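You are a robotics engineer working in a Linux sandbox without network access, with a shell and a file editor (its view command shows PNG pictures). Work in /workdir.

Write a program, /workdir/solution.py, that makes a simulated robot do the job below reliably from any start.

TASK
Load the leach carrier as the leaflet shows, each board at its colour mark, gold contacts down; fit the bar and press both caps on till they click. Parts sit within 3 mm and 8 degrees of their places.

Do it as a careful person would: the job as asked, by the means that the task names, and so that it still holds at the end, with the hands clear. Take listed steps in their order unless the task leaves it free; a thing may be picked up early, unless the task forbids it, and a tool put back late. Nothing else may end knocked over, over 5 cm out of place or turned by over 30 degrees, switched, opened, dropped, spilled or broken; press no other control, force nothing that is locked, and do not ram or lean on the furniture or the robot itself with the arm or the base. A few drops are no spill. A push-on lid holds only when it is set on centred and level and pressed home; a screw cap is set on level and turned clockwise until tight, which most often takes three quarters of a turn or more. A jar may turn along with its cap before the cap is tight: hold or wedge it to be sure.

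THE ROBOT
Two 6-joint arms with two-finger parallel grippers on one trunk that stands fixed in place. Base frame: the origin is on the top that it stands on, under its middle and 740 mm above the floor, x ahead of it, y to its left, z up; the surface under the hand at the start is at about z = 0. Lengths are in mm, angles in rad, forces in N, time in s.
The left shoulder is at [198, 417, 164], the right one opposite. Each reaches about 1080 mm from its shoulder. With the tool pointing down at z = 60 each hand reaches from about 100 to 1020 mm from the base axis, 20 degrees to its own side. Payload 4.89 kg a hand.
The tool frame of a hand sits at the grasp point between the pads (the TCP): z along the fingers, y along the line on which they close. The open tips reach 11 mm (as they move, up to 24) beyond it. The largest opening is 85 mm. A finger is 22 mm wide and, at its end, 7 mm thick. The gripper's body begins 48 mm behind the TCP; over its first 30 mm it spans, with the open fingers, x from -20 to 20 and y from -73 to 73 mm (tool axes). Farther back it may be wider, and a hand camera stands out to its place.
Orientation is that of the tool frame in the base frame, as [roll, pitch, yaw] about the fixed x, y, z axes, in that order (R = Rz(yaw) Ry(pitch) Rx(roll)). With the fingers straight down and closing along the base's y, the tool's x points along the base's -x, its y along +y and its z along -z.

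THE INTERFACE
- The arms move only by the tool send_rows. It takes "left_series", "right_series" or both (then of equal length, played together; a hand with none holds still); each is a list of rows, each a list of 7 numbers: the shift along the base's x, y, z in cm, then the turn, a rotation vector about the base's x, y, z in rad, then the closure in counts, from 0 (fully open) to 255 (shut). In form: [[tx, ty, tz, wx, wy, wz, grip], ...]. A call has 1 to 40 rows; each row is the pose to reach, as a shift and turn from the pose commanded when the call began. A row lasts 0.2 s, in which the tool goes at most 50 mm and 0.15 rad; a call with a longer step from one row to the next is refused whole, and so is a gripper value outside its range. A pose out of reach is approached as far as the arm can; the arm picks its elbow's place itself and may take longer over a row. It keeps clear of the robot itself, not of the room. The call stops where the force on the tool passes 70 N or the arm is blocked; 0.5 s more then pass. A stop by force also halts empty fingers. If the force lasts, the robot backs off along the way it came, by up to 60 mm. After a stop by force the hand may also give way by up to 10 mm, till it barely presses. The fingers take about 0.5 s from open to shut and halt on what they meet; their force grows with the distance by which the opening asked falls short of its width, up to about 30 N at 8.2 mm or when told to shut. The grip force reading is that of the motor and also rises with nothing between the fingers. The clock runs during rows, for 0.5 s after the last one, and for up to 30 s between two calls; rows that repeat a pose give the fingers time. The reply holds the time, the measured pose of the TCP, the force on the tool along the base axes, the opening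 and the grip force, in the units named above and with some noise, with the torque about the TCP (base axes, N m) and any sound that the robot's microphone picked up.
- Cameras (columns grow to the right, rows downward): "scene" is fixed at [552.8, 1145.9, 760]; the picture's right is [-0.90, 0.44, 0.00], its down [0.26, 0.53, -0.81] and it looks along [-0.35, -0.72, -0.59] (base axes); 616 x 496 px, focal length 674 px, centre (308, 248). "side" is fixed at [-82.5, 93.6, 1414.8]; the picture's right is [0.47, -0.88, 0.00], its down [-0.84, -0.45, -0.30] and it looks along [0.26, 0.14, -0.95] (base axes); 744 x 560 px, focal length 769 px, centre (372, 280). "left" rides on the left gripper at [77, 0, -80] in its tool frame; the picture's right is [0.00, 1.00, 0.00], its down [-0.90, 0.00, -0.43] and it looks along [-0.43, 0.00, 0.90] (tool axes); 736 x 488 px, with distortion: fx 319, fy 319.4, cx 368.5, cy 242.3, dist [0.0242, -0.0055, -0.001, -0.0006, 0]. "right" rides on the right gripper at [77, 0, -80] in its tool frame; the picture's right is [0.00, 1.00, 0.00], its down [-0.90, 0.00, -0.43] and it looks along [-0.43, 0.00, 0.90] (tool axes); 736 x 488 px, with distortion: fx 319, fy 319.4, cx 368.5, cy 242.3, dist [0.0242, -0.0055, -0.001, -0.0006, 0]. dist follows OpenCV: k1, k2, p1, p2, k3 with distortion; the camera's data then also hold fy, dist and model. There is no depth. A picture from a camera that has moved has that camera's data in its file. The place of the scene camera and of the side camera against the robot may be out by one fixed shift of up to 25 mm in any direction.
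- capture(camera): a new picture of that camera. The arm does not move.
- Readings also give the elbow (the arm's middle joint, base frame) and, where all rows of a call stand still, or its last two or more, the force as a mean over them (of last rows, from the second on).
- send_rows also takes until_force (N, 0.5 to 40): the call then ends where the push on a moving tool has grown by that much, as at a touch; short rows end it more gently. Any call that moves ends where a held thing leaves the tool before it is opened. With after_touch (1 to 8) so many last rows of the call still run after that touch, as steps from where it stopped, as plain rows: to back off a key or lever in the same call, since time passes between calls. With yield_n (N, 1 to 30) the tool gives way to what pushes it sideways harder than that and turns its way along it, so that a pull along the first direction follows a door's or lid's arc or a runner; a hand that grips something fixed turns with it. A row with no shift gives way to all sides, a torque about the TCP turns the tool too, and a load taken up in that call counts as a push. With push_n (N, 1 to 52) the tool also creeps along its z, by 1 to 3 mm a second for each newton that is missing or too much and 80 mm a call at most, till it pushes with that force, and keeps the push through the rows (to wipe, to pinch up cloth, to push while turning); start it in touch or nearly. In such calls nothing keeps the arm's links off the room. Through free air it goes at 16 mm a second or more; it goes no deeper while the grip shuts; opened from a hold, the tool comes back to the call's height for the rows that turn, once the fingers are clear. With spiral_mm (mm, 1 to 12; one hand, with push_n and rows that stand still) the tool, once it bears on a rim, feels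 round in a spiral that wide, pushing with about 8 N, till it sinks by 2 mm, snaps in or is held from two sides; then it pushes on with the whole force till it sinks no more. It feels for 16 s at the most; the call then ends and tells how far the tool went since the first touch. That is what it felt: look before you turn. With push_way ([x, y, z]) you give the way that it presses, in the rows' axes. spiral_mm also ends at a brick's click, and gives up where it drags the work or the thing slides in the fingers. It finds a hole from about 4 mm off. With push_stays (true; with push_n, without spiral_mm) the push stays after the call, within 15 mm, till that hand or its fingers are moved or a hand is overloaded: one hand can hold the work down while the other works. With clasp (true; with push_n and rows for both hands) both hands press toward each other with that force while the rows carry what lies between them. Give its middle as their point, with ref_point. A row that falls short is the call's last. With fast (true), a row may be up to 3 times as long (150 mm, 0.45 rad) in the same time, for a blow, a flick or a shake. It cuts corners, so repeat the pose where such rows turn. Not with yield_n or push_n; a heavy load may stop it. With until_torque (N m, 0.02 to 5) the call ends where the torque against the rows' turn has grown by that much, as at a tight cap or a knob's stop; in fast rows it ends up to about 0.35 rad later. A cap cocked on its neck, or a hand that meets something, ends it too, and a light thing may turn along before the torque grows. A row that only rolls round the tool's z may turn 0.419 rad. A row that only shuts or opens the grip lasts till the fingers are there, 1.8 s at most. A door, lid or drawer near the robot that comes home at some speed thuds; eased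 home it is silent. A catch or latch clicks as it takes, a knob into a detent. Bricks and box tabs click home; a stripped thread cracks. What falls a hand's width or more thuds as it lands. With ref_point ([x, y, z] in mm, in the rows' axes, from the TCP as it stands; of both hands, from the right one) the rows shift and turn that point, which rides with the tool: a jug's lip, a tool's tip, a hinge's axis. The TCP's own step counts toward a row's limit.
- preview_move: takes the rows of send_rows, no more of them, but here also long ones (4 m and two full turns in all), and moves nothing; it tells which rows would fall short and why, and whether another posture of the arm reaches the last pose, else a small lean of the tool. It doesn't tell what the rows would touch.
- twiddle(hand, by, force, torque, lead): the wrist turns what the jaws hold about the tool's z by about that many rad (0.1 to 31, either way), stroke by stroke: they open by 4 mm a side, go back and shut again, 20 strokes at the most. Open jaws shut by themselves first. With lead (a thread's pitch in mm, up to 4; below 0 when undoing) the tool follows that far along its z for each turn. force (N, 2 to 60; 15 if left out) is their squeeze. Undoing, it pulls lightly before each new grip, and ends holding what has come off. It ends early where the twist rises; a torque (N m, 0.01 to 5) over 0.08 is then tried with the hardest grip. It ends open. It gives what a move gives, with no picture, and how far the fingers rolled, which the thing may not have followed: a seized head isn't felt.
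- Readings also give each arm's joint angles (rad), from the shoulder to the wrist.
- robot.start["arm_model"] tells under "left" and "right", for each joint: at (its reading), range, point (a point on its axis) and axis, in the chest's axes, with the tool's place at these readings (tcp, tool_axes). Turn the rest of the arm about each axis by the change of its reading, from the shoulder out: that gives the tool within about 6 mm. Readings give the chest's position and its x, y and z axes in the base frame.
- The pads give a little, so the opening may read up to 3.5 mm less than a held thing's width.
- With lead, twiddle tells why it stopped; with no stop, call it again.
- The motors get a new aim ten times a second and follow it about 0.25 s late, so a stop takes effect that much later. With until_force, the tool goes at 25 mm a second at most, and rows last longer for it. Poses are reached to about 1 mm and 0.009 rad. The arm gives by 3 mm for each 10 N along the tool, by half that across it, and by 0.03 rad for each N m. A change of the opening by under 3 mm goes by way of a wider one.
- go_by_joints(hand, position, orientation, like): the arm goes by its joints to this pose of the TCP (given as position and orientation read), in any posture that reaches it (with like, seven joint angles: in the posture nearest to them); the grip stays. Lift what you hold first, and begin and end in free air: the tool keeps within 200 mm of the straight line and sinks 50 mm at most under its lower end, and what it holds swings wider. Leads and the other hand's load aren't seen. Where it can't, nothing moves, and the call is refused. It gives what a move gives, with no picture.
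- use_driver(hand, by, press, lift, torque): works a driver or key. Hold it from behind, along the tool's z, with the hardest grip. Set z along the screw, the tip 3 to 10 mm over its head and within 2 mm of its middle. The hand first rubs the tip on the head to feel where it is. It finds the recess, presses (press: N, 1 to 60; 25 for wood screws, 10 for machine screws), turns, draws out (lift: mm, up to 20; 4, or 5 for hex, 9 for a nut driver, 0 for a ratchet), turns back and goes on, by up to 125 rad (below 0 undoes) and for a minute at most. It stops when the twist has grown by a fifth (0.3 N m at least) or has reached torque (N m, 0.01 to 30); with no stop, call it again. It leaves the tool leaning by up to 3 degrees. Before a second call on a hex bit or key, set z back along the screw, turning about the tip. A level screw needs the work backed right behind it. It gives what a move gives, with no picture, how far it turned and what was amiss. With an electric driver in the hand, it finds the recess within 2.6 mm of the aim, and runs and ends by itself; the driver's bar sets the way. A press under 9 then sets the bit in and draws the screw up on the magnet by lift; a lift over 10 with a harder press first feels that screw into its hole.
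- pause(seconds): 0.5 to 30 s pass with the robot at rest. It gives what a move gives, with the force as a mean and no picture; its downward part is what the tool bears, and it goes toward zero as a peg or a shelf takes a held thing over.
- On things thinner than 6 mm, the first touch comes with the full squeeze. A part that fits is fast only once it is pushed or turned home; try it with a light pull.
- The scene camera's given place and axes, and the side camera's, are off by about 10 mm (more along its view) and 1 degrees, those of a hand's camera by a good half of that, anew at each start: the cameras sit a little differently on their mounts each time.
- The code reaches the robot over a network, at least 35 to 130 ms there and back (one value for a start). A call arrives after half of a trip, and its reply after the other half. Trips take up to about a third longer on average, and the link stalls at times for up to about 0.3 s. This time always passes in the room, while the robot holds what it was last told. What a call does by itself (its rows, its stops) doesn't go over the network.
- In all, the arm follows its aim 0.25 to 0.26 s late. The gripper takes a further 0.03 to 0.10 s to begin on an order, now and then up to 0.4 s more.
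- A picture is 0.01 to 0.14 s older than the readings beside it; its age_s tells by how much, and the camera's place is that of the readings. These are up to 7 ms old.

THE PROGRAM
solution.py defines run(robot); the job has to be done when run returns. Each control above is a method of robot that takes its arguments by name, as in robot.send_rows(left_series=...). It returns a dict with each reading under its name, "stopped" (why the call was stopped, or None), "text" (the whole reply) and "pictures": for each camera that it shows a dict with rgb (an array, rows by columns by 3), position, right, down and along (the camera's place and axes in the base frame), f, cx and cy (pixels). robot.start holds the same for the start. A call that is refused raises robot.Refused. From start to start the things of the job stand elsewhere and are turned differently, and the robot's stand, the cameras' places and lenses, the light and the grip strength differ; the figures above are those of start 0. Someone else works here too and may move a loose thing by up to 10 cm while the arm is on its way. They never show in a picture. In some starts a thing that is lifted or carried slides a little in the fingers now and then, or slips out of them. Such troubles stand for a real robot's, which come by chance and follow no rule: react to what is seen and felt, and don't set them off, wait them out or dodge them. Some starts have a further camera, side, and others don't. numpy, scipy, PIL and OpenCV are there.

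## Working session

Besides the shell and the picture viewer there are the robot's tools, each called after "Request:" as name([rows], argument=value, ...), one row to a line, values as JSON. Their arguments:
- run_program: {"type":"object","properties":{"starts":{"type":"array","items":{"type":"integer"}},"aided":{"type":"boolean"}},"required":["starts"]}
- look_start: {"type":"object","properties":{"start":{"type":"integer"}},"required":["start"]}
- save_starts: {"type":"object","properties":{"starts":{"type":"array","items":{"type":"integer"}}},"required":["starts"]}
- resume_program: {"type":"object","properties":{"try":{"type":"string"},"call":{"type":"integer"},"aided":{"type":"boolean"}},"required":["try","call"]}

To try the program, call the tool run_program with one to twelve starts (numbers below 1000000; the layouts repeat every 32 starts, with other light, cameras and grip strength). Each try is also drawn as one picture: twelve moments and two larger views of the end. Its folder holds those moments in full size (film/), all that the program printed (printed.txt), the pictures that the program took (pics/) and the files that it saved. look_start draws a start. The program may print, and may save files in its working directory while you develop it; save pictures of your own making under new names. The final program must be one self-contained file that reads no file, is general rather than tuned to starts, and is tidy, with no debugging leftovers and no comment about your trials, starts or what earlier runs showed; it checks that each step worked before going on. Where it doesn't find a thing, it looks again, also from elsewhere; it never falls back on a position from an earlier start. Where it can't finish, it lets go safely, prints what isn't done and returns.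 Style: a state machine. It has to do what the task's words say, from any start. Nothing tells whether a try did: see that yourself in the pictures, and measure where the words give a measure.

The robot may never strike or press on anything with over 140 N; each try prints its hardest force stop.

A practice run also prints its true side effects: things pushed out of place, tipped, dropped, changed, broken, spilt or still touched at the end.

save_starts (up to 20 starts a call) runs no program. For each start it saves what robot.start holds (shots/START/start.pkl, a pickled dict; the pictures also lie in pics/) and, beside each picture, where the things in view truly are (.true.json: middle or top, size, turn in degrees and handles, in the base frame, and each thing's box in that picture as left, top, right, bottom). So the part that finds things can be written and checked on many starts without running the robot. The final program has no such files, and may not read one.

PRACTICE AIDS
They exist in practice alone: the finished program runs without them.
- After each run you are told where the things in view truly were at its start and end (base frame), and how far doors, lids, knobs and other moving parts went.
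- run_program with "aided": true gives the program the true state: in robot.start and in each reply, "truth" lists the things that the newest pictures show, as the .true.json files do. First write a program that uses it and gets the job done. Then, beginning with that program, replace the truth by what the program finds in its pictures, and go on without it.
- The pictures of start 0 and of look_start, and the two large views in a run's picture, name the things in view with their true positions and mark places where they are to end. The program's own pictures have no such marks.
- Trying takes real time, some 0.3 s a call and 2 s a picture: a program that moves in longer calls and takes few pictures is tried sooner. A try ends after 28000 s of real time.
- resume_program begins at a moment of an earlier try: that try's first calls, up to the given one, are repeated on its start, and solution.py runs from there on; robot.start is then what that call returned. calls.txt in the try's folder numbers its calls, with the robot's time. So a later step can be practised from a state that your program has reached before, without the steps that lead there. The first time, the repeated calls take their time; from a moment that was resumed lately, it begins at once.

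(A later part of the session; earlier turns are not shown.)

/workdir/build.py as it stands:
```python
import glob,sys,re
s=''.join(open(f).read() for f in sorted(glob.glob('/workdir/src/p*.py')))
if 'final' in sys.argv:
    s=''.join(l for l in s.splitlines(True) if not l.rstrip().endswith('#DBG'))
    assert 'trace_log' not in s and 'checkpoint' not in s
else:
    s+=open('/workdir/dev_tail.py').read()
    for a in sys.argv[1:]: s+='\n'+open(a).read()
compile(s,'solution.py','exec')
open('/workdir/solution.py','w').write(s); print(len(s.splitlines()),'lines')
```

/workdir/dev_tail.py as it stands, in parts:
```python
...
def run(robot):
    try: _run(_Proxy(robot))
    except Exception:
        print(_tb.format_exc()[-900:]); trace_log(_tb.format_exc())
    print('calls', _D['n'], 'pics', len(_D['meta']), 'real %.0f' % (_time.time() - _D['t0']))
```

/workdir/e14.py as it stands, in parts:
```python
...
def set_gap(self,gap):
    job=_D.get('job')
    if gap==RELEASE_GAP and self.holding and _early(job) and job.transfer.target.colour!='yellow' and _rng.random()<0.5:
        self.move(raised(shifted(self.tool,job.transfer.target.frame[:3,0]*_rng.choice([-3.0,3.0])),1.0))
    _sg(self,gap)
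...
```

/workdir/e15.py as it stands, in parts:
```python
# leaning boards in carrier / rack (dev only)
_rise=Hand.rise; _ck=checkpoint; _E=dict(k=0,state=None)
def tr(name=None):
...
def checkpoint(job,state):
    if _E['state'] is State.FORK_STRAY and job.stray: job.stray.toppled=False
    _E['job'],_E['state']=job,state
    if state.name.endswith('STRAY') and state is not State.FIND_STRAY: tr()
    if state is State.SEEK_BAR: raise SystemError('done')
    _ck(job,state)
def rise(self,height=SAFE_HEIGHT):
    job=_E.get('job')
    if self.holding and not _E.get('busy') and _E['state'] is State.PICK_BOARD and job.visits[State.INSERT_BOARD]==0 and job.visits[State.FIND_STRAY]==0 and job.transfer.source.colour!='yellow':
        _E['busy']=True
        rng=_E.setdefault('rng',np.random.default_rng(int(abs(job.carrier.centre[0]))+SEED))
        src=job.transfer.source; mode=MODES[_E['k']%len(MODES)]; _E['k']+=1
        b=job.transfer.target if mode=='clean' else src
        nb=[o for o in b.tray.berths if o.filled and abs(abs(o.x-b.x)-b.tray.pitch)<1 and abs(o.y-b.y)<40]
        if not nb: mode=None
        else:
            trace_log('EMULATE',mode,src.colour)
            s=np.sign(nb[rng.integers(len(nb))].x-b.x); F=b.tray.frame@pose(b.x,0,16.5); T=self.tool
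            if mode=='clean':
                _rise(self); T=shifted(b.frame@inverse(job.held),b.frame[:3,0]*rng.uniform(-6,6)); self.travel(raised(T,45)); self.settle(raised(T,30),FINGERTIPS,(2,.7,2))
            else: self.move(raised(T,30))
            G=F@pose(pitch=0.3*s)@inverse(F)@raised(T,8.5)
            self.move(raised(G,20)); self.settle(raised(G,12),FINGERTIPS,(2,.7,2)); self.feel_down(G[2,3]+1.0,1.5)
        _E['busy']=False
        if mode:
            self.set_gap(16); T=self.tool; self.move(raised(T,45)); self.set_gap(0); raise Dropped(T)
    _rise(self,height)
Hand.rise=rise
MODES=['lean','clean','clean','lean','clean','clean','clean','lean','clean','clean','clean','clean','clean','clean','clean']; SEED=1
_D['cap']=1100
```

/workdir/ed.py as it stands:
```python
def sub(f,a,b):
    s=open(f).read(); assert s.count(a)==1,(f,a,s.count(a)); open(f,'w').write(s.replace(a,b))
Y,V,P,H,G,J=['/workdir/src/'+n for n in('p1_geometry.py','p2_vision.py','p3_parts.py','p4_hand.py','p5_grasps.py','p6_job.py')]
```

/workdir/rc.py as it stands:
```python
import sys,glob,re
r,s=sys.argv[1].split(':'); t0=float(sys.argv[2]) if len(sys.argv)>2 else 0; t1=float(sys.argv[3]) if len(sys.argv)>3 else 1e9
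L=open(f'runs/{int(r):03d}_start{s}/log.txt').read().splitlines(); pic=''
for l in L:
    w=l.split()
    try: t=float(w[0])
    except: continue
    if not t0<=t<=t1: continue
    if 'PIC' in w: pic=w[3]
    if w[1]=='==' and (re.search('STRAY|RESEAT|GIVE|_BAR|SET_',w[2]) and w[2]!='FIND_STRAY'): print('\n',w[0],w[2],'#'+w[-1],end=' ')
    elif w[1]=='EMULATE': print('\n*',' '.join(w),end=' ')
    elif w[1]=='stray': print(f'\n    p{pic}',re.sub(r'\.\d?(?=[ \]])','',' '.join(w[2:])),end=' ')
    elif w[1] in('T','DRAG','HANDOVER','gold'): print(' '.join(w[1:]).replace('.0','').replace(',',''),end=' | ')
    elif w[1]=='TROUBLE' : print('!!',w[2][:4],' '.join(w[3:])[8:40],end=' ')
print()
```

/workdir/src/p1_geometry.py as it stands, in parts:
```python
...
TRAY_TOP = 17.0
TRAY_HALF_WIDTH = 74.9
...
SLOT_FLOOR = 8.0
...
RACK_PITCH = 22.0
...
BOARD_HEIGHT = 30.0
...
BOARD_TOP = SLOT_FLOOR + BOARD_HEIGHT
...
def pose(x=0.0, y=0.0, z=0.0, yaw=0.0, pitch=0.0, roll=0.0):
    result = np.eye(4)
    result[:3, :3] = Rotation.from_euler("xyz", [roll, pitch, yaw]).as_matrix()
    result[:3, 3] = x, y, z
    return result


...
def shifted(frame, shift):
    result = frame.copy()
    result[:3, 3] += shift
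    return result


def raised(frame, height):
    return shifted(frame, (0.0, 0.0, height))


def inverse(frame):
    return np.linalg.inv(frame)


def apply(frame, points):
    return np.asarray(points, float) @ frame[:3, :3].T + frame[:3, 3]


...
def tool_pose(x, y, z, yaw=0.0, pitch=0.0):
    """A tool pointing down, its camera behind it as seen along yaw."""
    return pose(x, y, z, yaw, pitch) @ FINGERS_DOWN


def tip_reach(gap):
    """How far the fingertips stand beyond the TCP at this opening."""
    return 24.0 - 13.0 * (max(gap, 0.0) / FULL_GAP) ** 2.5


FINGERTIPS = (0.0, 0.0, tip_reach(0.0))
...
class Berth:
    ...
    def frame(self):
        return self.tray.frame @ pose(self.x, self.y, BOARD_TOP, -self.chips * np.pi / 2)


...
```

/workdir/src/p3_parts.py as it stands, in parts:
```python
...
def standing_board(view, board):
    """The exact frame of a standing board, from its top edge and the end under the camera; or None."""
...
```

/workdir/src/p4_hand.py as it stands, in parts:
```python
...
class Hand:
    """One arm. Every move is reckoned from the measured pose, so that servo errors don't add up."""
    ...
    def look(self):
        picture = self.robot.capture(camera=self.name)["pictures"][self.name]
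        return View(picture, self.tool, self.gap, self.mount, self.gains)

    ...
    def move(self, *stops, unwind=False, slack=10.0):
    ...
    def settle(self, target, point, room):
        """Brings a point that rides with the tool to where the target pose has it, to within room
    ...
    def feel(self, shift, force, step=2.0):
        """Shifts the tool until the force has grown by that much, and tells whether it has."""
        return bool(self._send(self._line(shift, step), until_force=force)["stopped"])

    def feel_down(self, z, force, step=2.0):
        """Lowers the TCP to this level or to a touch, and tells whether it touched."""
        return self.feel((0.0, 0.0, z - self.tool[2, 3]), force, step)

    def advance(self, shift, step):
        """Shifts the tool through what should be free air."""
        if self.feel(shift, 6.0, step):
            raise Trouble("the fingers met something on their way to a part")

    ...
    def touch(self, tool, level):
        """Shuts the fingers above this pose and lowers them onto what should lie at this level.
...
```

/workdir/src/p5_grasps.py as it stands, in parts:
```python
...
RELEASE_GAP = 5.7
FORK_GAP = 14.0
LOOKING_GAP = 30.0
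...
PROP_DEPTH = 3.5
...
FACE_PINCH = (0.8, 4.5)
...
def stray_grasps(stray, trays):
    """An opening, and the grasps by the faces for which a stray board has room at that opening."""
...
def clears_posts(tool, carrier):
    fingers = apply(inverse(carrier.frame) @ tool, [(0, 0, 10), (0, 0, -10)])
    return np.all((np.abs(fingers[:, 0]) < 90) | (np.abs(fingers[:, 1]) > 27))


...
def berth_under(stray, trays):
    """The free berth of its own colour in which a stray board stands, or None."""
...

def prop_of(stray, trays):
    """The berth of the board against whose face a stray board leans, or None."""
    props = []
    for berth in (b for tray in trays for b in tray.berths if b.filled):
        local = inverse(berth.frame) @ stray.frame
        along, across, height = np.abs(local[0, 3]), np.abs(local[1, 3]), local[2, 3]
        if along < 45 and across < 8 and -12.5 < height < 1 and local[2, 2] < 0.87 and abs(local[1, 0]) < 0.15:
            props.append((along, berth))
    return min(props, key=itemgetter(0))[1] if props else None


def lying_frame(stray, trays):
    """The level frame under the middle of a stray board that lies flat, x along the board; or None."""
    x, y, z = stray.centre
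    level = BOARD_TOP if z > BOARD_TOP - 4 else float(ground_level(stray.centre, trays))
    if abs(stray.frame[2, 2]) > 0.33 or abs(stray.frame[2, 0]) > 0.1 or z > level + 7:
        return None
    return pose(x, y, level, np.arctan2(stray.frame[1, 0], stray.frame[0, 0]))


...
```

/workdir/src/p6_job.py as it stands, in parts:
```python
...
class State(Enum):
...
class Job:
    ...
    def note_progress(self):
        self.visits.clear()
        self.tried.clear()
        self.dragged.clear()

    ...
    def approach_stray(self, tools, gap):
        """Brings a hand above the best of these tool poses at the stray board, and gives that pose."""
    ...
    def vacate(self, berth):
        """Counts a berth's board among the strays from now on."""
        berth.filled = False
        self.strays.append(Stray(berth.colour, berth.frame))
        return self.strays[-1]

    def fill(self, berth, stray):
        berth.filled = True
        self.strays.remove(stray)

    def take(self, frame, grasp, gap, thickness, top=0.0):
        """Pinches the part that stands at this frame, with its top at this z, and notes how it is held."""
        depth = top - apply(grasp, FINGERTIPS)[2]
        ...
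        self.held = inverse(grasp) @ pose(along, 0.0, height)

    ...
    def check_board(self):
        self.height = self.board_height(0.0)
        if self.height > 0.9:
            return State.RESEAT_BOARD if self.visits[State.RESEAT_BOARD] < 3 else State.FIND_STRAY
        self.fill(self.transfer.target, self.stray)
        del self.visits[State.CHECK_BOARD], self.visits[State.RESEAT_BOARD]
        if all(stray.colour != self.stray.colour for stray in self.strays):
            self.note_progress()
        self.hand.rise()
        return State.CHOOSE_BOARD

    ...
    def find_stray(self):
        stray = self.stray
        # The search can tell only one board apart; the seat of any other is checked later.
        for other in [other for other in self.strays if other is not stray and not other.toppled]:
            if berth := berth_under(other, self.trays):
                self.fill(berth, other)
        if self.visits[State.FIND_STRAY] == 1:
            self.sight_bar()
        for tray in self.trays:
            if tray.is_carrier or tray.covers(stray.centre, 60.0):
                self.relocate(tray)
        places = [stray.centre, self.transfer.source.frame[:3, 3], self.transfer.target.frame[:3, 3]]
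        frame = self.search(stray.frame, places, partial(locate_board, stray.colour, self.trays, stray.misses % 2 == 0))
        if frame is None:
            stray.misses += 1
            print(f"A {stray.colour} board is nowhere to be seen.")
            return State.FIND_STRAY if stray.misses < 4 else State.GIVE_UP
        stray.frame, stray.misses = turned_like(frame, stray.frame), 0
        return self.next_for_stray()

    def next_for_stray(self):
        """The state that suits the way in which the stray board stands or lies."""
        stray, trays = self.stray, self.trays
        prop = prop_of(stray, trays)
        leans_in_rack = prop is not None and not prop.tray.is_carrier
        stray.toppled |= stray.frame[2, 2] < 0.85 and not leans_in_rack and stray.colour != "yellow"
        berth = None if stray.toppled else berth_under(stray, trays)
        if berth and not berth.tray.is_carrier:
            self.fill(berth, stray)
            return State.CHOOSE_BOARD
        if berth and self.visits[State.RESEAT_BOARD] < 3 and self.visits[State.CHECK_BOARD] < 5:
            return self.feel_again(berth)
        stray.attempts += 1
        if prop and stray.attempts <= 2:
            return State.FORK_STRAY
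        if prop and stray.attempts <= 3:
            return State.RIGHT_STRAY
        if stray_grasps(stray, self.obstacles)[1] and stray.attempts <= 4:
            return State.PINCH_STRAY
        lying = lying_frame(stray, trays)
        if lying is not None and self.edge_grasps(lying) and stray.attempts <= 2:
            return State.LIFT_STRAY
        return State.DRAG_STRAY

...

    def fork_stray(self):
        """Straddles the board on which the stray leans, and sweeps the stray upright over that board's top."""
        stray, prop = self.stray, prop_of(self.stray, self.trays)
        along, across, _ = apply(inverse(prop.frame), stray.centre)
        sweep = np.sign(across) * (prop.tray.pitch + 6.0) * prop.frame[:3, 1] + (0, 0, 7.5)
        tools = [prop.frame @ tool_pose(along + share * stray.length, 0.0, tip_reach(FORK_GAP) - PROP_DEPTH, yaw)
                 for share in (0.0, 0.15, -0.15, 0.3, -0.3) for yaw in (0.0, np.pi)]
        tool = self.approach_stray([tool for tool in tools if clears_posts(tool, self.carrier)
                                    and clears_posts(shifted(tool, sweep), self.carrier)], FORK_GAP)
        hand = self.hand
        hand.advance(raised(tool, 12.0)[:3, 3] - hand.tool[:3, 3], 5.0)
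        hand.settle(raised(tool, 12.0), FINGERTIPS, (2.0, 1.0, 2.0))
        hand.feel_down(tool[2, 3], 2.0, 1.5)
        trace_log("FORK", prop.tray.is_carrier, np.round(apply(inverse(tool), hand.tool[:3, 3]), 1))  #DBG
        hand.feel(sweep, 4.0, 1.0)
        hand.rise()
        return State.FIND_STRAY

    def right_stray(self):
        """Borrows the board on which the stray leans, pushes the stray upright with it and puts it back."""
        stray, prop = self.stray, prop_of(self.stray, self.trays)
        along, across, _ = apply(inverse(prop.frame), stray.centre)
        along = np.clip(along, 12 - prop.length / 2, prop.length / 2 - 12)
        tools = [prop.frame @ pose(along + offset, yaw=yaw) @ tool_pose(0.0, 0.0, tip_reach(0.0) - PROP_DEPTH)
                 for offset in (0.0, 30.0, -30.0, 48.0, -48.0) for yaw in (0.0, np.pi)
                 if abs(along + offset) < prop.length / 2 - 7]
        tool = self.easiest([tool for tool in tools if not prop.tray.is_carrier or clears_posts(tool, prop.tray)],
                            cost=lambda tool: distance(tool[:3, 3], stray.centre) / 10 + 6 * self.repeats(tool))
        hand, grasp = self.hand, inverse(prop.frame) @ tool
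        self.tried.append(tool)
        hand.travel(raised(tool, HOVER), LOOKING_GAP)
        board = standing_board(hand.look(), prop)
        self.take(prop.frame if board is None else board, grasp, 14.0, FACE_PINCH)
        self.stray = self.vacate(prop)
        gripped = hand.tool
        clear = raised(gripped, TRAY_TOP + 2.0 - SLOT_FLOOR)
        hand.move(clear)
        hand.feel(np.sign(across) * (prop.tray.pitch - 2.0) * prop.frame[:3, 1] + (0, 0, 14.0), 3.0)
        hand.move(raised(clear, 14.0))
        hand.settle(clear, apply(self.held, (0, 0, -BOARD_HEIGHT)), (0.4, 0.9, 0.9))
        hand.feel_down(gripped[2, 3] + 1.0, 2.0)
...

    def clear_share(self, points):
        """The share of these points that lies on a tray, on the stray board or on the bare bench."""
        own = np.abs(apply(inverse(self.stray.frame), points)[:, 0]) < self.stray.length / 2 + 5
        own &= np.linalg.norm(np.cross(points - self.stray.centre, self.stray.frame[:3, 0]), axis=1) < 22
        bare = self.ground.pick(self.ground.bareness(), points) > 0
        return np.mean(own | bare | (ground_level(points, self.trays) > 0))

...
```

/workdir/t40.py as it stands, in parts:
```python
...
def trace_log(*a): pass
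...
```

```bash
cd /workdir; python3 rc.py 54:7 | cut -c1-170 | head -40; echo; python3 rc.py 54:126 | cut -c1-170 | head -70; grep -h "FORK " runs/054_*/log.txt
```

```text
* 177.2 EMULATE lean green !! PICK 'a part slipped out of the finge 
    p26 [363 437 26] [-2 -0 4] 0.44 0.84 
* 266.0 EMULATE clean green !! PICK 'a part slipped out of the finge 
    p35 [225 173 20] [100 0 26] 2.14 2.76 T green [224 171 18] 27 90 [17 19] | 
 314.8 DRAG_STRAY #208 DRAG [39. 20. 0.] | 
    p43 [259 190 19] [92 -0 26] 2.12 2.8 T green [259 188 18] 26 90 [17 19] | 
 373.5 LIFT_STRAY #235 T green [259 188 18] 26 90 [17 19] | 
 395.7 INSPECT_STRAY #243 gold [-0.15 0.57] | T green [258 189 95] 28 90 [94 96] | 
 395.7 PASS_STRAY #244 HANDOVER left [370. -60. 135.] [-0. -0. 8.] 0.8 | 
* 466.8 EMULATE clean green !! PICK 'a part slipped out of the finge 
    p53 [221 205 31] [27 -0 26 ] 1.01 1.5 T green [219 204 29] 26 26 [13 45] | 
 511.1 DRAG_STRAY #313 DRAG [69. 35. 0.] | 
    p63 [257 223 19] [87 0 24] 2.59 2.89 T green [256 224 18] 24 90 [17 19] | 
 568.1 LIFT_STRAY #343 T green [256 224 18] 24 90 [17 19] | 
 587.1 INSPECT_STRAY #350 gold [ 0.55 -0.17] | T green [256 224 93] 23 90 [91 94] | 
 587.1 PASS_STRAY #351 HANDOVER left [290. 120. 135.] [33. -0. 8.] 0.8 | 
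* 648.8 EMULATE lean blue !! PICK 'a part slipped out of the finge 
    p74 [402 420 24] [0 0 4] 0.58 0.8 
* 729.9 EMULATE clean blue !! PICK 'a part slipped out of the finge 
    p83 [287 136 27] [ 1 0 25] 0.73 0.92 
* 796.4 EMULATE clean blue !! PICK 'a part slipped out of the finge 
    p90 [ 392 -111 21] [-96 -0 26] 2.94 3.05 T blue l [391 -110 18] 26 90 [17 19] | 
 828.1 LIFT_STRAY #513 T blue l [391 -110 18] 26 90 [17 19] | 
 844.5 INSPECT_STRAY #521 gold [ 0.14 -0.76] | T blue l [390 -114 89] 25 90 [87 90] | 
 844.5 PASS_STRAY #522 HANDOVER left [290. 120. 135.] [20. 0. 8.] 0.5 | 
 919.6 RESEAT_BOARD #575 


* 184.4 EMULATE lean green !! PICK 'a part slipped out of the finge 
    p26 [320 435 26] [-4 0 8] 0 0.87 
* 283.9 EMULATE clean green !! PICK 'a part slipped out of the finge 
    p35 [170 163 29] [ -6 0 -67] 0.61 1.19 
 340.3 RESEAT_BOARD #206 !! PICK 'the fingers met something on th 
* 385.7 EMULATE clean green !! PICK 'a part slipped out of the finge 
    p42 [136 137 30] [ 1 -1 -66] 0.78 1.08 
 435.3 RESEAT_BOARD #269 
 454.4 RESEAT_BOARD #280 
* 490.0 EMULATE lean blue !! PICK 'a part slipped out of the finge 
    p49 [358 415 30] [1 2 7] 0.79 1.06 
 567.1 RESEAT_BOARD #357 
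* 611.9 EMULATE clean blue !! PICK 'a part slipped out of the finge 
    p59 [265 159 32] [ -0 -1 -63] 0.75 1.11 T blue l [266 159 28] 115 8 [8 47] | 
 658.9 PINCH_STRAY #414 
 694.7 RESEAT_BOARD #441 
* 727.9 EMULATE clean blue !! PICK 'a part slipped out of the finge 
    p68 [223 224 29] [ -4 0 -65] 0.63 1.14 
* 797.7 EMULATE clean blue !! PICK 'a part slipped out of the finge 
    p74 [252 155 32] [ -5 -0 -66 ] 0.74 1.22 T blue l [253 155 28] 113 9 [8 47] | 
 838.5 PINCH_STRAY #536 
* 884.3 EMULATE lean blue !! PICK 'a part slipped out of the finge 
    p84 [ 350 -110 30 ] [ 7 0 -5] 0.89 1.19 
 968.1 RESEAT_BOARD #625 
 989.2 RESEAT_BOARD #638 
* 1023.4 EMULATE clean blue !! PICK 'a part slipped out of the finge 
    p94 [195 216 31] [ 1 3 -64] 0.72 1.06 T blue l [194 216 28] 115 10 [8 48] | 
 1067.9 PINCH_STRAY #690 
 1105.6 RESEAT_BOARD #715 
* 1140.0 EMULATE clean red !! PICK 'a part slipped out of the finge 
    p106 [279 201 19] [-87 0 -34] 2.38 2.97 T red de [280 202 18] 146 90 [17 19] | 
 1201.6 LIFT_STRAY #777 T red de [280 202 18] 146 90 [17 19] | 
 1224.5 INSPECT_STRAY #785 gold [02 0.38] | T red de [279 204 91] 146 90 [90 92] | 
 1224.5 PASS_STRAY #786 HANDOVER right [370. -60. 135.] [33. -0. 8.] 1 | 
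* 1290.9 EMULATE clean red !! PICK 'a part slipped out of the finge 
    p116 [259 145 29 ] [ 1 -0 -80] 0 1.04 
 1345.6 RESEAT_BOARD #862 
 1365.0 RESEAT_BOARD #874 
* 1403.2 EMULATE clean red !! PICK 'a part slipped out of the finge 
    p122 [239 139 22] [ 1 -0 -79] 0.62 0.72 
```

```bash
cd /workdir; grep -n " fit \[" runs/054_start126/log.txt | awk '{print $1,$2,$4,$5,$6,$7}' | awk 'NR==1||NR%6==0' | head -14; python3 - <<'E'
s=open('/workdir/e15.py').read()
s=s.replace("F=b.tray.frame@pose(b.x,0,16.5); T=self.tool","F=b.tray.frame@pose(b.x,0,22.0); T=self.tool")
s=s.replace("G=F@pose(pitch=0.3*s)@inverse(F)@raised(T,8.5)","G=F@pose(s*rng.uniform(1.5,4),pitch=rng.uniform(.45,.55)*s)@inverse(F)@raised(T,14.0)")
s=s.replace("self.feel_down(G[2,3]+1.0,1.5)","self.feel_down(G[2,3],1.5); self.move(raised(self.tool,2.0))")
s=s.replace("if state is State.SEEK_BAR: raise SystemError('done')","if state is State.INSPECT_CARRIER: raise SystemExit")
s=s.replace("raise SystemExit","raise SystemError('done')")
open('/workdir/e15.py','w').write(s)
s=open('/workdir/dev_tail.py').read()
s=s.replace("    except Exception:\n        print(_tb","    except SystemError as e: print(e)\n    except Exception:\n        print(_tb")
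open('/workdir/dev_tail.py','w').write(s)
E
sed -i "s/_D\['cap'\]=1100/_D['cap']=700/" e15.py; python3 build.py e15.py
```

```text
91: 120.9 [218.34 181.48] 23.73 [('rail',
398: 412.3 [225.54 184.55] 23.52 [('rail',
746: 758.6 [237.43 190.01] 23.59 [('rail',
1048: 1053.2 [231.42 187.02] 24.27 [('rail',
1226: 1256.2 [173.74 125.53] 10.0 [('rail',
1447: 1475.3 [180.12 127.1 ] 9.96
2769 lines
```

Request:
run_program(starts=[7,126,165], aided=true)

```text
start 7: the program ran to its end; ended at 869 s after 609 calls; force stops 0; side effects: none; picture: runs/055_start7/film.png
truly, at the start (base frame, mm): leach carrier middle [252.0, 116.0, 29.0], turned -64.0 degrees; green desktop board middle [363.0, 439.0, 23.0], turned 4.0 degrees; green desktop board middle [369.0, 352.0, 23.0], turned 4.0 degrees; green desktop board middle [357.0, -125.0, 23.0], turned 20.0 degrees; yellow divider middle [368.0, 373.0, 23.0], turned 4.0 degrees; blue laptop board middle [329.0, 415.0, 23.0], turned 4.0 degrees; blue laptop board middle [401.0, 420.0, 23.0], turned 4.0 degrees; blue laptop board middle [315.0, -116.0, 23.0], turned 20.0 degrees; blue laptop board middle [383.0, -92.0, 23.0], turned 20.0 degrees; blue laptop board middle [345.0, -199.0, 23.0], turned 20.0 degrees; blue laptop board middle [413.0, -175.0, 23.0], turned 20.0 degrees; yellow divider middle [364.0, -146.0, 23.0], turned 20.0 degrees; red desktop board middle [362.0, 461.0, 23.0], turned 4.0 degrees; red desktop board middle [366.0, 395.0, 23.0], turned 4.0 degrees; red desktop board middle [372.0, -166.0, 23.0], turned 20.0 degrees; grey clamp bar middle [437.0, 166.0, 24.0], turned -86.0 degrees
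truly, at the end (base frame, mm): leach carrier middle [252.0, 116.0, 29.0], turned -64.0 degrees; green desktop board middle [217.0, 188.0, 23.0], turned 26.0 degrees; green desktop board middle [226.0, 170.0, 23.0], turned 26.0 degrees; green desktop board middle [207.0, 205.0, 23.0], turned 26.0 degrees; yellow divider middle [233.0, 153.0, 23.0], turned 26.0 degrees; blue laptop board middle [285.0, 132.0, 23.0], turned 26.0 degrees; blue laptop board middle [276.0, 150.0, 23.0], turned 26.0 degrees; blue laptop board middle [221.0, 100.0, 23.0], turned 26.0 degrees; blue laptop board middle [294.0, 114.0, 23.0], turned 26.0 degrees; blue laptop board middle [228.0, 82.0, 23.0], turned 26.0 degrees; blue laptop board middle [212.0, 118.0, 23.0], turned 26.0 degrees; yellow divider middle [269.0, 81.0, 23.0], turned 26.0 degrees; red desktop board middle [280.0, 62.0, 23.0], turned 26.0 degrees; red desktop board middle [287.0, 45.0, 23.0], turned 26.0 degrees; red desktop board middle [296.0, 26.0, 23.0], turned 27.0 degrees; grey clamp bar middle [437.0, 166.0, 24.0], turned -86.0 degrees
PICK_BOARD: a part slipped out of the fingers
PICK_BOARD: the left arm fell short
done
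calls 609 pics 90 real 540

start 126: the program ran to its end; ended at 1126 s after 700 calls; force stops 0; side effects: lc blue2 is still touched; picture: runs/055_start126/film.png
truly, at the start (base frame, mm): leach carrier middle [218.0, 181.0, 29.0], turned 24.0 degrees; green desktop board middle [319.0, 432.0, 23.0], turned 8.0 degrees; green desktop board middle [331.0, 345.0, 23.0], turned 8.0 degrees; green desktop board middle [320.0, -48.0, 23.0], turned -7.0 degrees; yellow divider middle [328.0, 367.0, 23.0], turned 8.0 degrees; blue laptop board middle [286.0, 405.0, 23.0], turned 8.0 degrees; blue laptop board middle [357.0, 415.0, 23.0], turned 8.0 degrees; blue laptop board middle [287.0, -22.0, 23.0], turned -7.0 degrees; blue laptop board middle [359.0, -30.0, 23.0], turned -7.0 degrees; blue laptop board middle [277.0, -110.0, 23.0], turned -7.0 degrees; blue laptop board middle [349.0, -118.0, 23.0], turned -7.0 degrees; yellow divider middle [318.0, -70.0, 23.0], turned -7.0 degrees; red desktop board middle [316.0, 454.0, 23.0], turned 8.0 degrees; red desktop board middle [325.0, 389.0, 23.0], turned 8.0 degrees; red desktop board middle [315.0, -92.0, 23.0], turned -7.0 degrees; grey clamp bar middle [442.0, 117.0, 24.0], turned -85.0 degrees
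truly, at the end (base frame, mm): leach carrier middle [219.0, 182.0, 29.0], turned 24.0 degrees; green desktop board middle [164.0, 158.0, 23.0], turned 114.0 degrees; green desktop board middle [145.0, 150.0, 23.0], turned 114.0 degrees; green desktop board middle [127.0, 142.0, 23.0], turned 114.0 degrees; yellow divider middle [256.0, 197.0, 23.0], turned 114.0 degrees; blue laptop board middle [286.0, 407.0, 23.0], turned 8.0 degrees; blue laptop board middle [214.0, 222.0, 82.0], turned 114.0 degrees; blue laptop board middle [287.0, -20.0, 23.0], turned -6.0 degrees; blue laptop board middle [359.0, -28.0, 23.0], turned -6.0 degrees; blue laptop board middle [278.0, -107.0, 23.0], turned -6.0 degrees; blue laptop board middle [349.0, -115.0, 23.0], turned -6.0 degrees; yellow divider middle [182.0, 166.0, 23.0], turned -66.0 degrees; red desktop board middle [315.0, 457.0, 23.0], turned 8.0 degrees; red desktop board middle [325.0, 391.0, 23.0], turned 8.0 degrees; red desktop board middle [316.0, -89.0, 23.0], turned -6.0 degrees; grey clamp bar middle [442.0, 117.0, 24.0], turned -85.0 degrees
PICK_BOARD: a part slipped out of the fingers
PICK_BOARD: a part slipped out of the fingers
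PICK_BOARD: a part slipped out of the fingers
PICK_BOARD: a part slipped out of the fingers
PINCH_STRAY: the fingers missed a part
call cap
calls 701 pics 135 real 745

start 165: the program ran to its end; ended at 1152 s after 700 calls; force stops 0; side effects: lc blue1 is still touched; lc blue2 is still touched; picture: runs/055_start165/film.png
truly, at the start (base frame, mm): leach carrier middle [193.0, 133.0, 29.0], turned -176.0 degrees; green desktop board middle [389.0, 363.0, 23.0], turned -25.0 degrees; green desktop board middle [352.0, 284.0, 23.0], turned -25.0 degrees; green desktop board middle [355.0, -33.0, 23.0], turned -5.0 degrees; yellow divider middle [361.0, 304.0, 23.0], turned -25.0 degrees; blue laptop board middle [347.0, 359.0, 23.0], turned -25.0 degrees; blue laptop board middle [412.0, 328.0, 23.0], turned -25.0 degrees; blue laptop board middle [321.0, -8.0, 23.0], turned -5.0 degrees; blue laptop board middle [393.0, -14.0, 23.0], turned -5.0 degrees; blue laptop board middle [314.0, -96.0, 23.0], turned -5.0 degrees; blue laptop board middle [386.0, -102.0, 23.0], turned -5.0 degrees; yellow divider middle [353.0, -55.0, 23.0], turned -5.0 degrees; red desktop board middle [398.0, 383.0, 23.0], turned -25.0 degrees; red desktop board middle [370.0, 323.0, 23.0], turned -25.0 degrees; red desktop board middle [352.0, -77.0, 23.0], turned -5.0 degrees; grey clamp bar middle [492.0, 59.0, 24.0], turned 82.0 degrees
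truly, at the end (base frame, mm): leach carrier middle [192.0, 133.0, 29.0], turned -176.0 degrees; green desktop board middle [252.0, 138.0, 23.0], turned -86.0 degrees; green desktop board middle [271.0, 139.0, 23.0], turned -86.0 degrees; green desktop board middle [292.0, 141.0, 23.0], turned -86.0 degrees; yellow divider middle [232.0, 136.0, 23.0], turned 94.0 degrees; blue laptop board middle [370.0, 339.0, 24.0], turned -28.0 degrees; blue laptop board middle [439.0, 315.0, 23.0], turned -28.0 degrees; blue laptop board middle [321.0, -7.0, 23.0], turned -5.0 degrees; blue laptop board middle [393.0, -13.0, 23.0], turned -5.0 degrees; blue laptop board middle [314.0, -94.0, 23.0], turned -5.0 degrees; blue laptop board middle [385.0, -101.0, 23.0], turned -5.0 degrees; yellow divider middle [152.0, 130.0, 23.0], turned 94.0 degrees; red desktop board middle [427.0, 371.0, 23.0], turned -28.0 degrees; red desktop board middle [395.0, 311.0, 23.0], turned -28.0 degrees; red desktop board middle [351.0, -76.0, 23.0], turned -5.0 degrees; grey clamp bar middle [492.0, 59.0, 24.0], turned 82.0 degrees
PICK_BOARD: a part slipped out of the fingers
PICK_BOARD: a part slipped out of the fingers
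PICK_BOARD: a part slipped out of the fingers
PICK_BOARD: a part slipped out of the fingers
RIGHT_STRAY: the fingers missed a part
call cap
calls 701 pics 128 real 717
```

```bash
cd /workdir; for s in 7 126 165; do python3 rc.py 55:$s | cut -c1-170 | head -42; done; grep -h "FORK " runs/055_*/log.txt; python3 rc.py 54:126 1130 1260 | cut -c1-150; grep -n " fit \[" runs/054_start126/log.txt | awk '$2>1050 && $2<1260 {print $2,$4,$5,$6,$7}'
```

```text
* 170.2 EMULATE lean green !! PICK 'a part slipped out of the finge 
    p26 [364 433 27] [34 0 4] 1.44 1.84 T green [364 433 27] 4 31 [13 40] | 
 209.0 FORK_STRAY #137 
    p31 [365 429 24] [59 -0 4] 1.95 2.38 T green [364 430 24] 4 52 [14 34] | 
 251.0 FORK_STRAY #160 
    p36 [364 433 27] [41 0 4] 1.63 2.09 T green [364 433 26] 4 36 [13 39] | 
 289.9 RIGHT_STRAY #183 
    p42 [364 441 26 ] [-1 0 4] 0.42 0.85 
* 396.1 EMULATE clean green !! PICK 'the left arm fell short') 
 402.6 SET_DOWN #260 
    p52 [371 353 30] [-1 -0 5] 0.77 1.06 
 609.3 RESEAT_BOARD #416 
 659.0 RESEAT_BOARD #451 
 847.4 RESEAT_BOARD #597 

* 182.9 EMULATE lean green !! PICK 'a part slipped out of the finge 
    p26 [318 443 25] [-52 0 8] 1.72 2.19 T green [317 442 24] 8 52 [14 34] | 
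 222.9 FORK_STRAY #139 
    p31 [318 444 25] [-53 0 7] 1.73 2.17 T green [317 442 24] 8 52 [14 34] | 
 263.1 FORK_STRAY #163 
    p36 [319 440 28] [-28 0 8] 1.19 1.52 T green [318 438 27] 8 26 [13 41] | 
 304.9 DRAG_STRAY #187 DRAG [-89. -12. -0.] | 
    p47 [318 431 26] [-1 -0 8] 0.31 0.85 
    p50 [319 431 25] [-4 -0 8] 0.33 0.68 
* 437.3 EMULATE clean green !! PICK 'a part slipped out of the finge 
    p59 [157 150 27] [-51 -0 -65] 1.16 1.85 T green [153 150 28] 114 30 [13 42] | 
 477.9 FORK_STRAY #297 
    p63 [156 152 26] [-49 -0 -66] 1.38 1.92 T green [154 150 26] 113 46 [14 38] | 
 509.8 FORK_STRAY #316 
    p67 [148 147 28] [ -9 0 -65] 0.46 1.13 
 554.2 RESEAT_BOARD #341 
 574.3 RESEAT_BOARD #353 
* 609.7 EMULATE clean green !! PICK 'a part slipped out of the finge 
    p73 [131 147 31] [-26 -0 -67] 0.93 1.43 T green [130 145 28] 113 19 [12 44] | 
 651.2 DRAG_STRAY #403 DRAG [-35. 79. 0.] | 
    p83 [136 152 26] [-57 -0 -66] 1.01 2.06 
    p86 [135 150 27] [-51 0 -66] 1.33 1.87 T green [134 150 26] 113 49 [15 36] | 
 715.1 FORK_STRAY #448 
    p90 [135 150 26] [-49 -0 -66] 1 1.96 T green [134 149 26] 114 48 [15 37] | 
 747.2 FORK_STRAY #468 
    p94 [126 144 29] [ -3 0 -66] 0.78 1.02 
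 801.3 RESEAT_BOARD #496 
* 839.0 EMULATE lean blue !! PICK 'a part slipped out of the finge 
    p101 [360 404 25 ] [-119 0 8] 2.18 2.62 T blue l [358 404 24] 8 52 [14 34] | 
 882.1 FORK_STRAY #549 
    p106 [359 411 29] [24 0 7] 0.98 1.36 T blue l [357 410 27] 8 18 [12 42] | 
 921.5 DRAG_STRAY #572 DRAG [53. 9. 0.] | 
    p116 [374 401 42] [41 20 31] 1.22 2.43 T blue l [373 402 42] 29 47 [13 72] | 
 970.7 PINCH_STRAY #602 !! PINC 'the fingers missed a part') 
    p122 [361 404 25] [-119 -0 7] 2.21 2.62 T blue l [359 404 24] 8 52 [14 34] | 
 1011.1 FORK_STRAY #629 
    p127 [361 404 26] [57 -0 8] 2 2.65 T blue l [359 404 24] 8 52 [14 34] | 
 1050.8 RIGHT_STRAY #653 
    p133 [359 417 26] [-5 0 8] 0.76 1.08 

* 187.0 EMULATE lean green !! PICK 'a part slipped out of the finge 
    p26 [385 355 26] [ 53 -0 -24] 1.93 2.48 T green [385 354 24] -25 52 [14 34] | 
 224.9 FORK_STRAY #141 
    p31 [385 355 26] [ 52 0 -24] 1.92 2.47 T green [385 354 24] -25 52 [14 34] | 
 266.0 FORK_STRAY #164 
    p36 [385 354 26] [ 54 0 -24] 1.93 2.49 T green [385 354 24] -25 52 [14 34] | 
 304.9 RIGHT_STRAY #188 
    p42 [389 363 26] [ -3 -0 -25] 0.67 1.01 
 390.9 RESEAT_BOARD #244 
* 426.9 EMULATE clean green !! PICK 'a part slipped out of the finge 
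    p51 [261 134 26] [ 59 -0 -85] 1.21 2.1 T green [263 133 27] -86 46 [14 40] | 
 477.2 FORK_STRAY #298 
    p55 [273 136 29] [ 2 -0 -85] 0.92 1.16 
 534.4 RESEAT_BOARD #325 
 553.8 RESEAT_BOARD #337 
 573.8 RESEAT_BOARD #349 
    p59 [274 140 29] [ 0 -0 -85] 0.94 1.14 T green [273 138 27] -86 3 [8 45] | 
 621.1 PINCH_STRAY #377 
* 666.9 EMULATE clean green !! PICK 'a part slipped out of the finge 
    p68 [285 137 29] [-29 0 93] 0.93 1.61 T green [285 136 29] -86 31 [13 44] | 
 717.8 DRAG_STRAY #440 DRAG [ 7. -86. 0.] | 
    p79 [293 90 19 ] [ 93 0 -84] 2.24 2.8 T green [294 89 18] -84 90 [17 19] | 
 780.7 LIFT_STRAY #473 T green [294 89 18] -84 90 [17 19] | 
 800.7 INSPECT_STRAY #482 gold [ 0.62 -0.17] | T green [292 88 96] -85 90 [95 98] | 
 800.7 PASS_STRAY #483 HANDOVER left [290. 120. 135.] [33. -0. 8.] 1 | 
* 869.6 EMULATE lean blue !! PICK 'a part slipped out of the finge 
    p90 [343 353 26] [ 54 0 -25] 1 2.49 T blue l [343 352 24] -25 52 [14 34] | 
 912.2 FORK_STRAY #553 
    p95 [344 353 25] [ 53 -0 -25] 1.98 2.48 T blue l [343 352 24] -25 52 [14 34] | 
 949.5 FORK_STRAY #576 
    p100 [343 353 26] [-125 -0 -25] 1.94 2.49 T blue l [343 352 24] -25 52 [14 34] | 
 985.8 RIGHT_STRAY #599 !! RIGH 'the fingers missed a part') 
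    p106 [343 352 26] [ 54 -0 -25] 1.96 2.53 T blue l [343 352 24] -25 52 [14 34] | 
 1024.5 DRAG_STRAY #626 DRAG [-50. 24. 0.] | 
    p116 [342 353 27 ] [ 53 -0 -25] 2.05 2.57 
    p119 [343 353 27] [-127 -0 -25] 1.85 2.4 T blue l [343 352 24] -25 52 [14 34] | 
 1092.0 FORK_STRAY #666 
    p124 [345 356 29] [ 29 0 -24] 1.25 1.57 T blue l [345 356 27] -25 28 [13 41] | 
 1130.8 DRAG_STRAY #690 DRAG [112. -54. -0.] | 
  236.5 FORK False [ 0.6 -1.4 -0.8]
  276.7 FORK False [-0.7  2.1  0.5]
  491.9 FORK True [-0.2 -0.4  1.3]
  524.7 FORK True [ 1.  -0.1  0.8]
  728.2 FORK True [ 1.1 -0.7 -0.1]
  766.9 FORK True [-0.5  0.6  0.2]
  893.0 FORK False [0.5 0.2 0.9]
 1024.2 FORK False [ 1.1  0.7 -0.2]
  237.0 FORK False [-0.   1.7 -0. ]
  278.6 FORK False [ 0.5 -0.9 -0.5]
  489.8 FORK True [-0.1 -0.5  0.9]
  923.9 FORK False [ 0.4 -0.6  1. ]
  960.4 FORK False [-0.5 -0.   0.1]
 1104.6 FORK False [-0.1  0.6 -0.5]
  222.6 FORK False [-0.3 -0.6 -4.8]
  264.5 FORK False [-0.1  0.9 -0.3]

* 1140.0 EMULATE clean red !! PICK 'a part slipped out of the finge 
    p106 [279 201 19] [-87 0 -34] 2.38 2.97 T red de [280 202 18] 146 90 [17 19] | 
 1201.6 LIFT_STRAY #777 T red de [280 202 18] 146 90 [17 19] | 
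 1224.5 INSPECT_STRAY #785 gold [02 0.38] | T red de [279 204 91] 146 90 [90 92] | 
 1224.5 PASS_STRAY #786 HANDOVER right [370. -60. 135.] [33. -0. 8.] 1 | 
1053.2 [231.42 187.02] 24.27 [('rail',
1090.0 [229.69 186.29] 24.5 [('rail',
1167.8 [173.98 126.31] 9.97 [('rail',
1170.5 [174.23 125.79] 9.99 [('rail',
1173.8 [173.79 125.87] 9.99 [('rail',
1182.8 [173.28 125.3 ] 9.9
1256.2 [173.74 125.53] 10.0 [('rail',
```

```bash
cd /workdir; sed -n '/ 985.8 == RIGHT/,/TROUBLE/p' runs/055_start165/log.txt | cut -c1-150; sed -n '/ 1140.0 EMU/,/ 1168/p' runs/054_start126/log.txt | cut -c1-140 | head -22; python3 - <<'E'
from ed import *
s=open(J).read()
a=s.index('    def fork_stray(self):'); b=s.index('    def clear_share(self')
s=s[:a]+'''    def fork_stray(self):
        """Straddles the slot toward which the stray leans, and sweeps the stray upright over whatever stands there."""
        frame, pitch = slot_leant_toward(self.stray, self.trays)
        climb, sweep = 10.5 * frame[:3, 1] + (0, 0, PROP_DEPTH + 0.7), (pitch - 3.5) * frame[:3, 1]
        tools = [frame @ tool_pose(share * self.stray.length, 0.0, tip_reach(FORK_GAP) - PROP_DEPTH, yaw)
                 for share in (0.0, 0.15, -0.15, 0.3, -0.3) for yaw in (0.0, np.pi)]
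        tools = [tool for tool in tools if all(clears_posts(shifted(tool, way), self.carrier)
                                               for way in (-climb, climb + sweep))]
        tool, hand = self.approach_stray(tools, FORK_GAP), self.hand
        hand.advance(raised(tool, 14.0)[:3, 3] - hand.tool[:3, 3], 5.0)
        hand.settle(raised(tool, 14.0), FINGERTIPS, (2.0, 1.0, 2.0))
        hand.feel_down(tool[2, 3], 2.0, 1.5)
        trace_log("FORK", pitch, np.round(apply(inverse(tool), hand.tool[:3, 3]), 1))  #DBG
        for way in (climb, climb + sweep):
            hand.feel(tool[:3, 3] + way - hand.tool[:3, 3], 4.0, 1.0)
        hand.rise()
        return State.FIND_STRAY

    def right_stray(self):
        """Borrows the board in a rack on which the stray leans, pushes the stray upright with it and puts it back."""
        stray, prop = self.stray, prop_of(self.stray, self.racks)
        along, across, _ = apply(inverse(prop.frame), stray.centre)
        along = np.clip(along, 12 - prop.length / 2, prop.length / 2 - 12)
        tools = [prop.frame @ pose(along + offset, yaw=yaw) @ tool_pose(0.0, 0.0, tip_reach(0.0) - PROP_DEPTH)
                 for offset in (0.0, 30.0, -30.0, 48.0, -48.0) for yaw in (0.0, np.pi)
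                 if abs(along + offset) < prop.length / 2 - 7]
        tool, hand = self.approach_stray(tools, LOOKING_GAP), self.hand
        board = standing_board(hand.look(), prop)
        self.take(prop.frame if board is None else board, inverse(prop.frame) @ tool, FORK_GAP, FACE_PINCH)
        self.stray = self.vacate(prop)
        gripped = hand.tool
        clear = raised(gripped, TRAY_TOP + 2.0 - SLOT_FLOOR)
        hand.move(clear)
        hand.feel(np.sign(across) * (RACK_PITCH - 2.0) * prop.frame[:3, 1] + (0, 0, 14.0), 3.0)
        hand.move(raised(clear, 14.0))
        hand.settle(clear, apply(self.held, (0, 0, -BOARD_HEIGHT)), (0.4, 0.9, 0.9))
        hand.feel_down(gripped[2, 3] + 1.0, 2.0)
        hand.set_gap(RELEASE_GAP)
        height = hand.touch(gripped, BOARD_TOP)
        if height is not None and abs(height) < 4.0:
            self.fill(prop, self.stray)
        hand.rise()
        return State.CHOOSE_BOARD

'''+s[b:]
open(J,'w').write(s)
sub(J,'''        # The search can tell only one board apart; the seat of any other is checked later.
        for other in [other for other in self.strays if other is not stray and not other.toppled]:
            if berth := berth_under(other, self.trays):
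                self.fill(berth, other)
''','')
sub(J,'''        del self.visits[State.CHECK_BOARD], self.visits[State.RESEAT_BOARD]
        if all(stray.colour != self.stray.colour for stray in self.strays):
            self.note_progress()
''','''        self.note_progress()
''')
sub(J,'''        prop = prop_of(stray, trays)
        leans_in_rack = prop is not None and not prop.tray.is_carrier
        stray.toppled |= stray.frame[2, 2] < 0.85 and not leans_in_rack and stray.colour != "yellow"
''','''        prop = prop_of(stray, self.racks)
        stray.toppled |= stray.frame[2, 2] < 0.85 and prop is None and stray.colour != "yellow"
''')
sub(J,'''        if prop and stray.attempts <= 2:
            return State.FORK_STRAY
        if prop and stray.attempts <= 3:
            return State.RIGHT_STRAY
''','''        if stray.attempts <= 3 and (prop or slot_leant_toward(stray, trays)):
            return State.RIGHT_STRAY if prop else State.FORK_STRAY
''')
sub(J,'''        if stray_grasps(stray, self.obstacles)[1] and stray.attempts <= 4:''','''        if stray_grasps(stray, self.obstacles)[1] and stray.attempts <= 5:''')
sub(G,'''def lying_frame(stray, trays):''','''def slot_leant_toward(stray, trays):
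    """For a stray board that leans out of a slot: a frame on the top line of the next slot that way,
    its y pointing back, and the distance between the two; or None."""
    for tray in trays:
        local = inverse(tray.frame) @ stray.frame
        x, y, z = apply(local, (0.0, 0.0, -BOARD_HEIGHT))
        slot, side = min(tray.slot_xs, key=lambda slot: abs(slot - x)), np.sign(local[0, 2])
        in_mouth = abs(slot - x) < 9 and abs(y) < TRAY_HALF_WIDTH - 20 and z < TRAY_TOP + 5
        if in_mouth and 0.45 < local[2, 2] < 0.96 and np.abs(local[::2, 0]).max() < 0.15:
            return tray.frame @ pose(slot + side * tray.pitch, y, BOARD_TOP, side * np.pi / 2), tray.pitch
    return None


def lying_frame(stray, trays):''')
sub(G,'''def prop_of(stray, trays):
    """The berth of the board against whose face a stray board leans, or None."""
    props = []
    for berth in (b for tray in trays for b in tray.berths if b.filled):''','''def prop_of(stray, racks):
    """The berth in a rack against whose board a stray board leans, or None."""
    props = []
    for berth in (b for rack in racks for b in rack.berths if b.filled):''')
s=open('/workdir/e15.py').read()
s=s.replace("MODES=['lean','clean','clean','lean','clean','clean','clean','lean','clean','clean','clean','clean','clean','clean','clean']","MODES=['clean']*4+['lean']+['clean']*12")
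s=s.replace("_D['cap']=700","_D['cap']=900")
s=s.replace("_rise=Hand.rise;","LOADING_ORDER=('yellow','blue','green','red'); _rise=Hand.rise;")
open('/workdir/e15.py','w').write(s)
E
grep -n "^LOADING_ORDER" src/*.py; python3 build.py e15.py
```

```text
  985.8 == RIGHT_STRAY after call 599
  991.8 #602  mv l 16 [366.1, 330.1, 119.1] F [-0.8, 0.9, 0.8] [-0.02, 0.0, 0.0] gap 30.1 0.0   
  991.8 #603 PIC 101 left ['right_stray', 'run']
  991.8 top edge 1.0 [2.4 2.8]
  991.8 top end -1.0
  994.6 #604  mv l 11 [365.8, 327.7, 67.3] F [0.0, 0.6, -0.6] [-0.01, -0.04, -0.01] gap 14.0 0.1 {'until_force': 6.0}  
  996.0 #605  mv l 4 [366.3, 326.8, 66.3] F [0.1, 0.1, -0.1] [-0.01, 0.01, 0.0] gap 14.0 0.0   
  997.3 #606  mv l 4 [364.9, 327.2, 67.2] F [-0.6, -0.8, -0.1] [0.02, -0.01, 0.0] gap 14.0 0.0   
  997.3 settled 2 [-0.75  0.11  0.2 ] [-3.6 -0.  -2.5]
  998.9 #607  mv l 5 [365.1, 326.2, 59.3] F [0.3, -0.3, -0.2] [-0.01, -0.02, -0.02] gap 14.0 0.1 {'until_force': 6.0}  
 1000.3 #608  mv l 3 [365.2, 326.3, 61.5] F [-0.8, 0.1, 6.4] [-0.01, 0.01, 0.01] gap 0.3 22.9   
 1002.1 #609  mv l 3 [365.3, 326.4, 62.2] F [0.0, -1.4, 2.4] [0.03, 0.02, -0.02] gap 14.0 0.1   
 1002.1 TROUBLE RIGHT_STRAY Trouble('the fingers missed a part')
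 1140.0 EMULATE clean red
 1141.6 #739  mv l 5 [318.1, 456.6, 114.4] F [0.4, 1.1, 0.3] [0.0, -0.01, 0.0] gap 1.8 31.7   
 1141.6 INHAND red d [-2  0 22] 0 z 77.0
 1146.6 #741  mv l 22 [295.0, 294.9, 100.5] F [0.2, 0.5, -0.4] [-0.01, 0.02, -0.03] gap 1.8 31.5   
 1146.6 INHAND red d [-1  0 22] 0 z 62.0
 1150.2 #742  mv l 15 [287.3, 208.2, 91.9] F [2.1, 1.0, 0.3] [0.02, -0.1, 0.16] gap 2.1 31.7   
 1150.2 INHAND red d [-1  0 23] 1 z 54.0
 1151.6 #743  mv l 4 [286.3, 207.8, 76.7] F [2.3, 1.8, 0.7] [-0.02, -0.11, 0.19] gap 2.1 31.2   
 1151.6 INHAND red d [-2  0 23] 0 z 39.0
 1151.6 settled 1 [0.92 0.4  0.79] [ 1.6  2.  -5.6]
 1153.4 #744  mv l 6 [274.1, 204.3, 71.2] F [2.2, 1.1, 1.7] [-0.07, -0.11, 0.2] gap 2.1 32.0   
 1153.4 INHAND red d [-1  0 23] 17 z 34.0
 1154.8 #745  mv l 4 [275.6, 204.2, 64.2] F [3.3, 0.9, 1.5] [-0.11, -0.08, 0.18] gap 2.1 31.9   
 1154.8 INHAND red d [-1  0 23] 17 z 27.0
 1154.8 settled 1 [-0.25  0.38 -0.52] [ 1.4  4.  -6.6]
 1155.7 #746  mv l 6 [275.6, 204.1, 63.8] F [3.9, 0.8, -0.1] [0.01, -0.03, 0.15] gap 2.1 31.9 {'until_force': 1.5} stopped in row 2 (left ha
 1155.7 INHAND red d [-2 -1 23] 17 z 27.0
 1157.1 #747  mv l 3 [275.4, 203.1, 63.7] F [-0.3, 0.2, 0.6] [0.02, -0.02, 0.0] gap 15.9 0.0   
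 1158.6 #748  mv l 5 [274.5, 205.3, 109.6] F [0.0, -0.5, -0.5] [0.01, -0.05, -0.02] gap 15.9 0.1   
 1160.0 #749  mv l 3 [274.5, 205.3, 109.6] F [-0.2, -0.3, 0.4] [-0.05, 0.0, 0.03] gap 0.0 30.6   
 1160.0 TROUBLE PICK_BOARD Dropped('a part slipped out of the fingers')
 1160.0 == CHOOSE_BOARD after call 749
src/p1_geometry.py:39:LOADING_ORDER = ("yellow", "green", "blue", "red")
2766 lines
```

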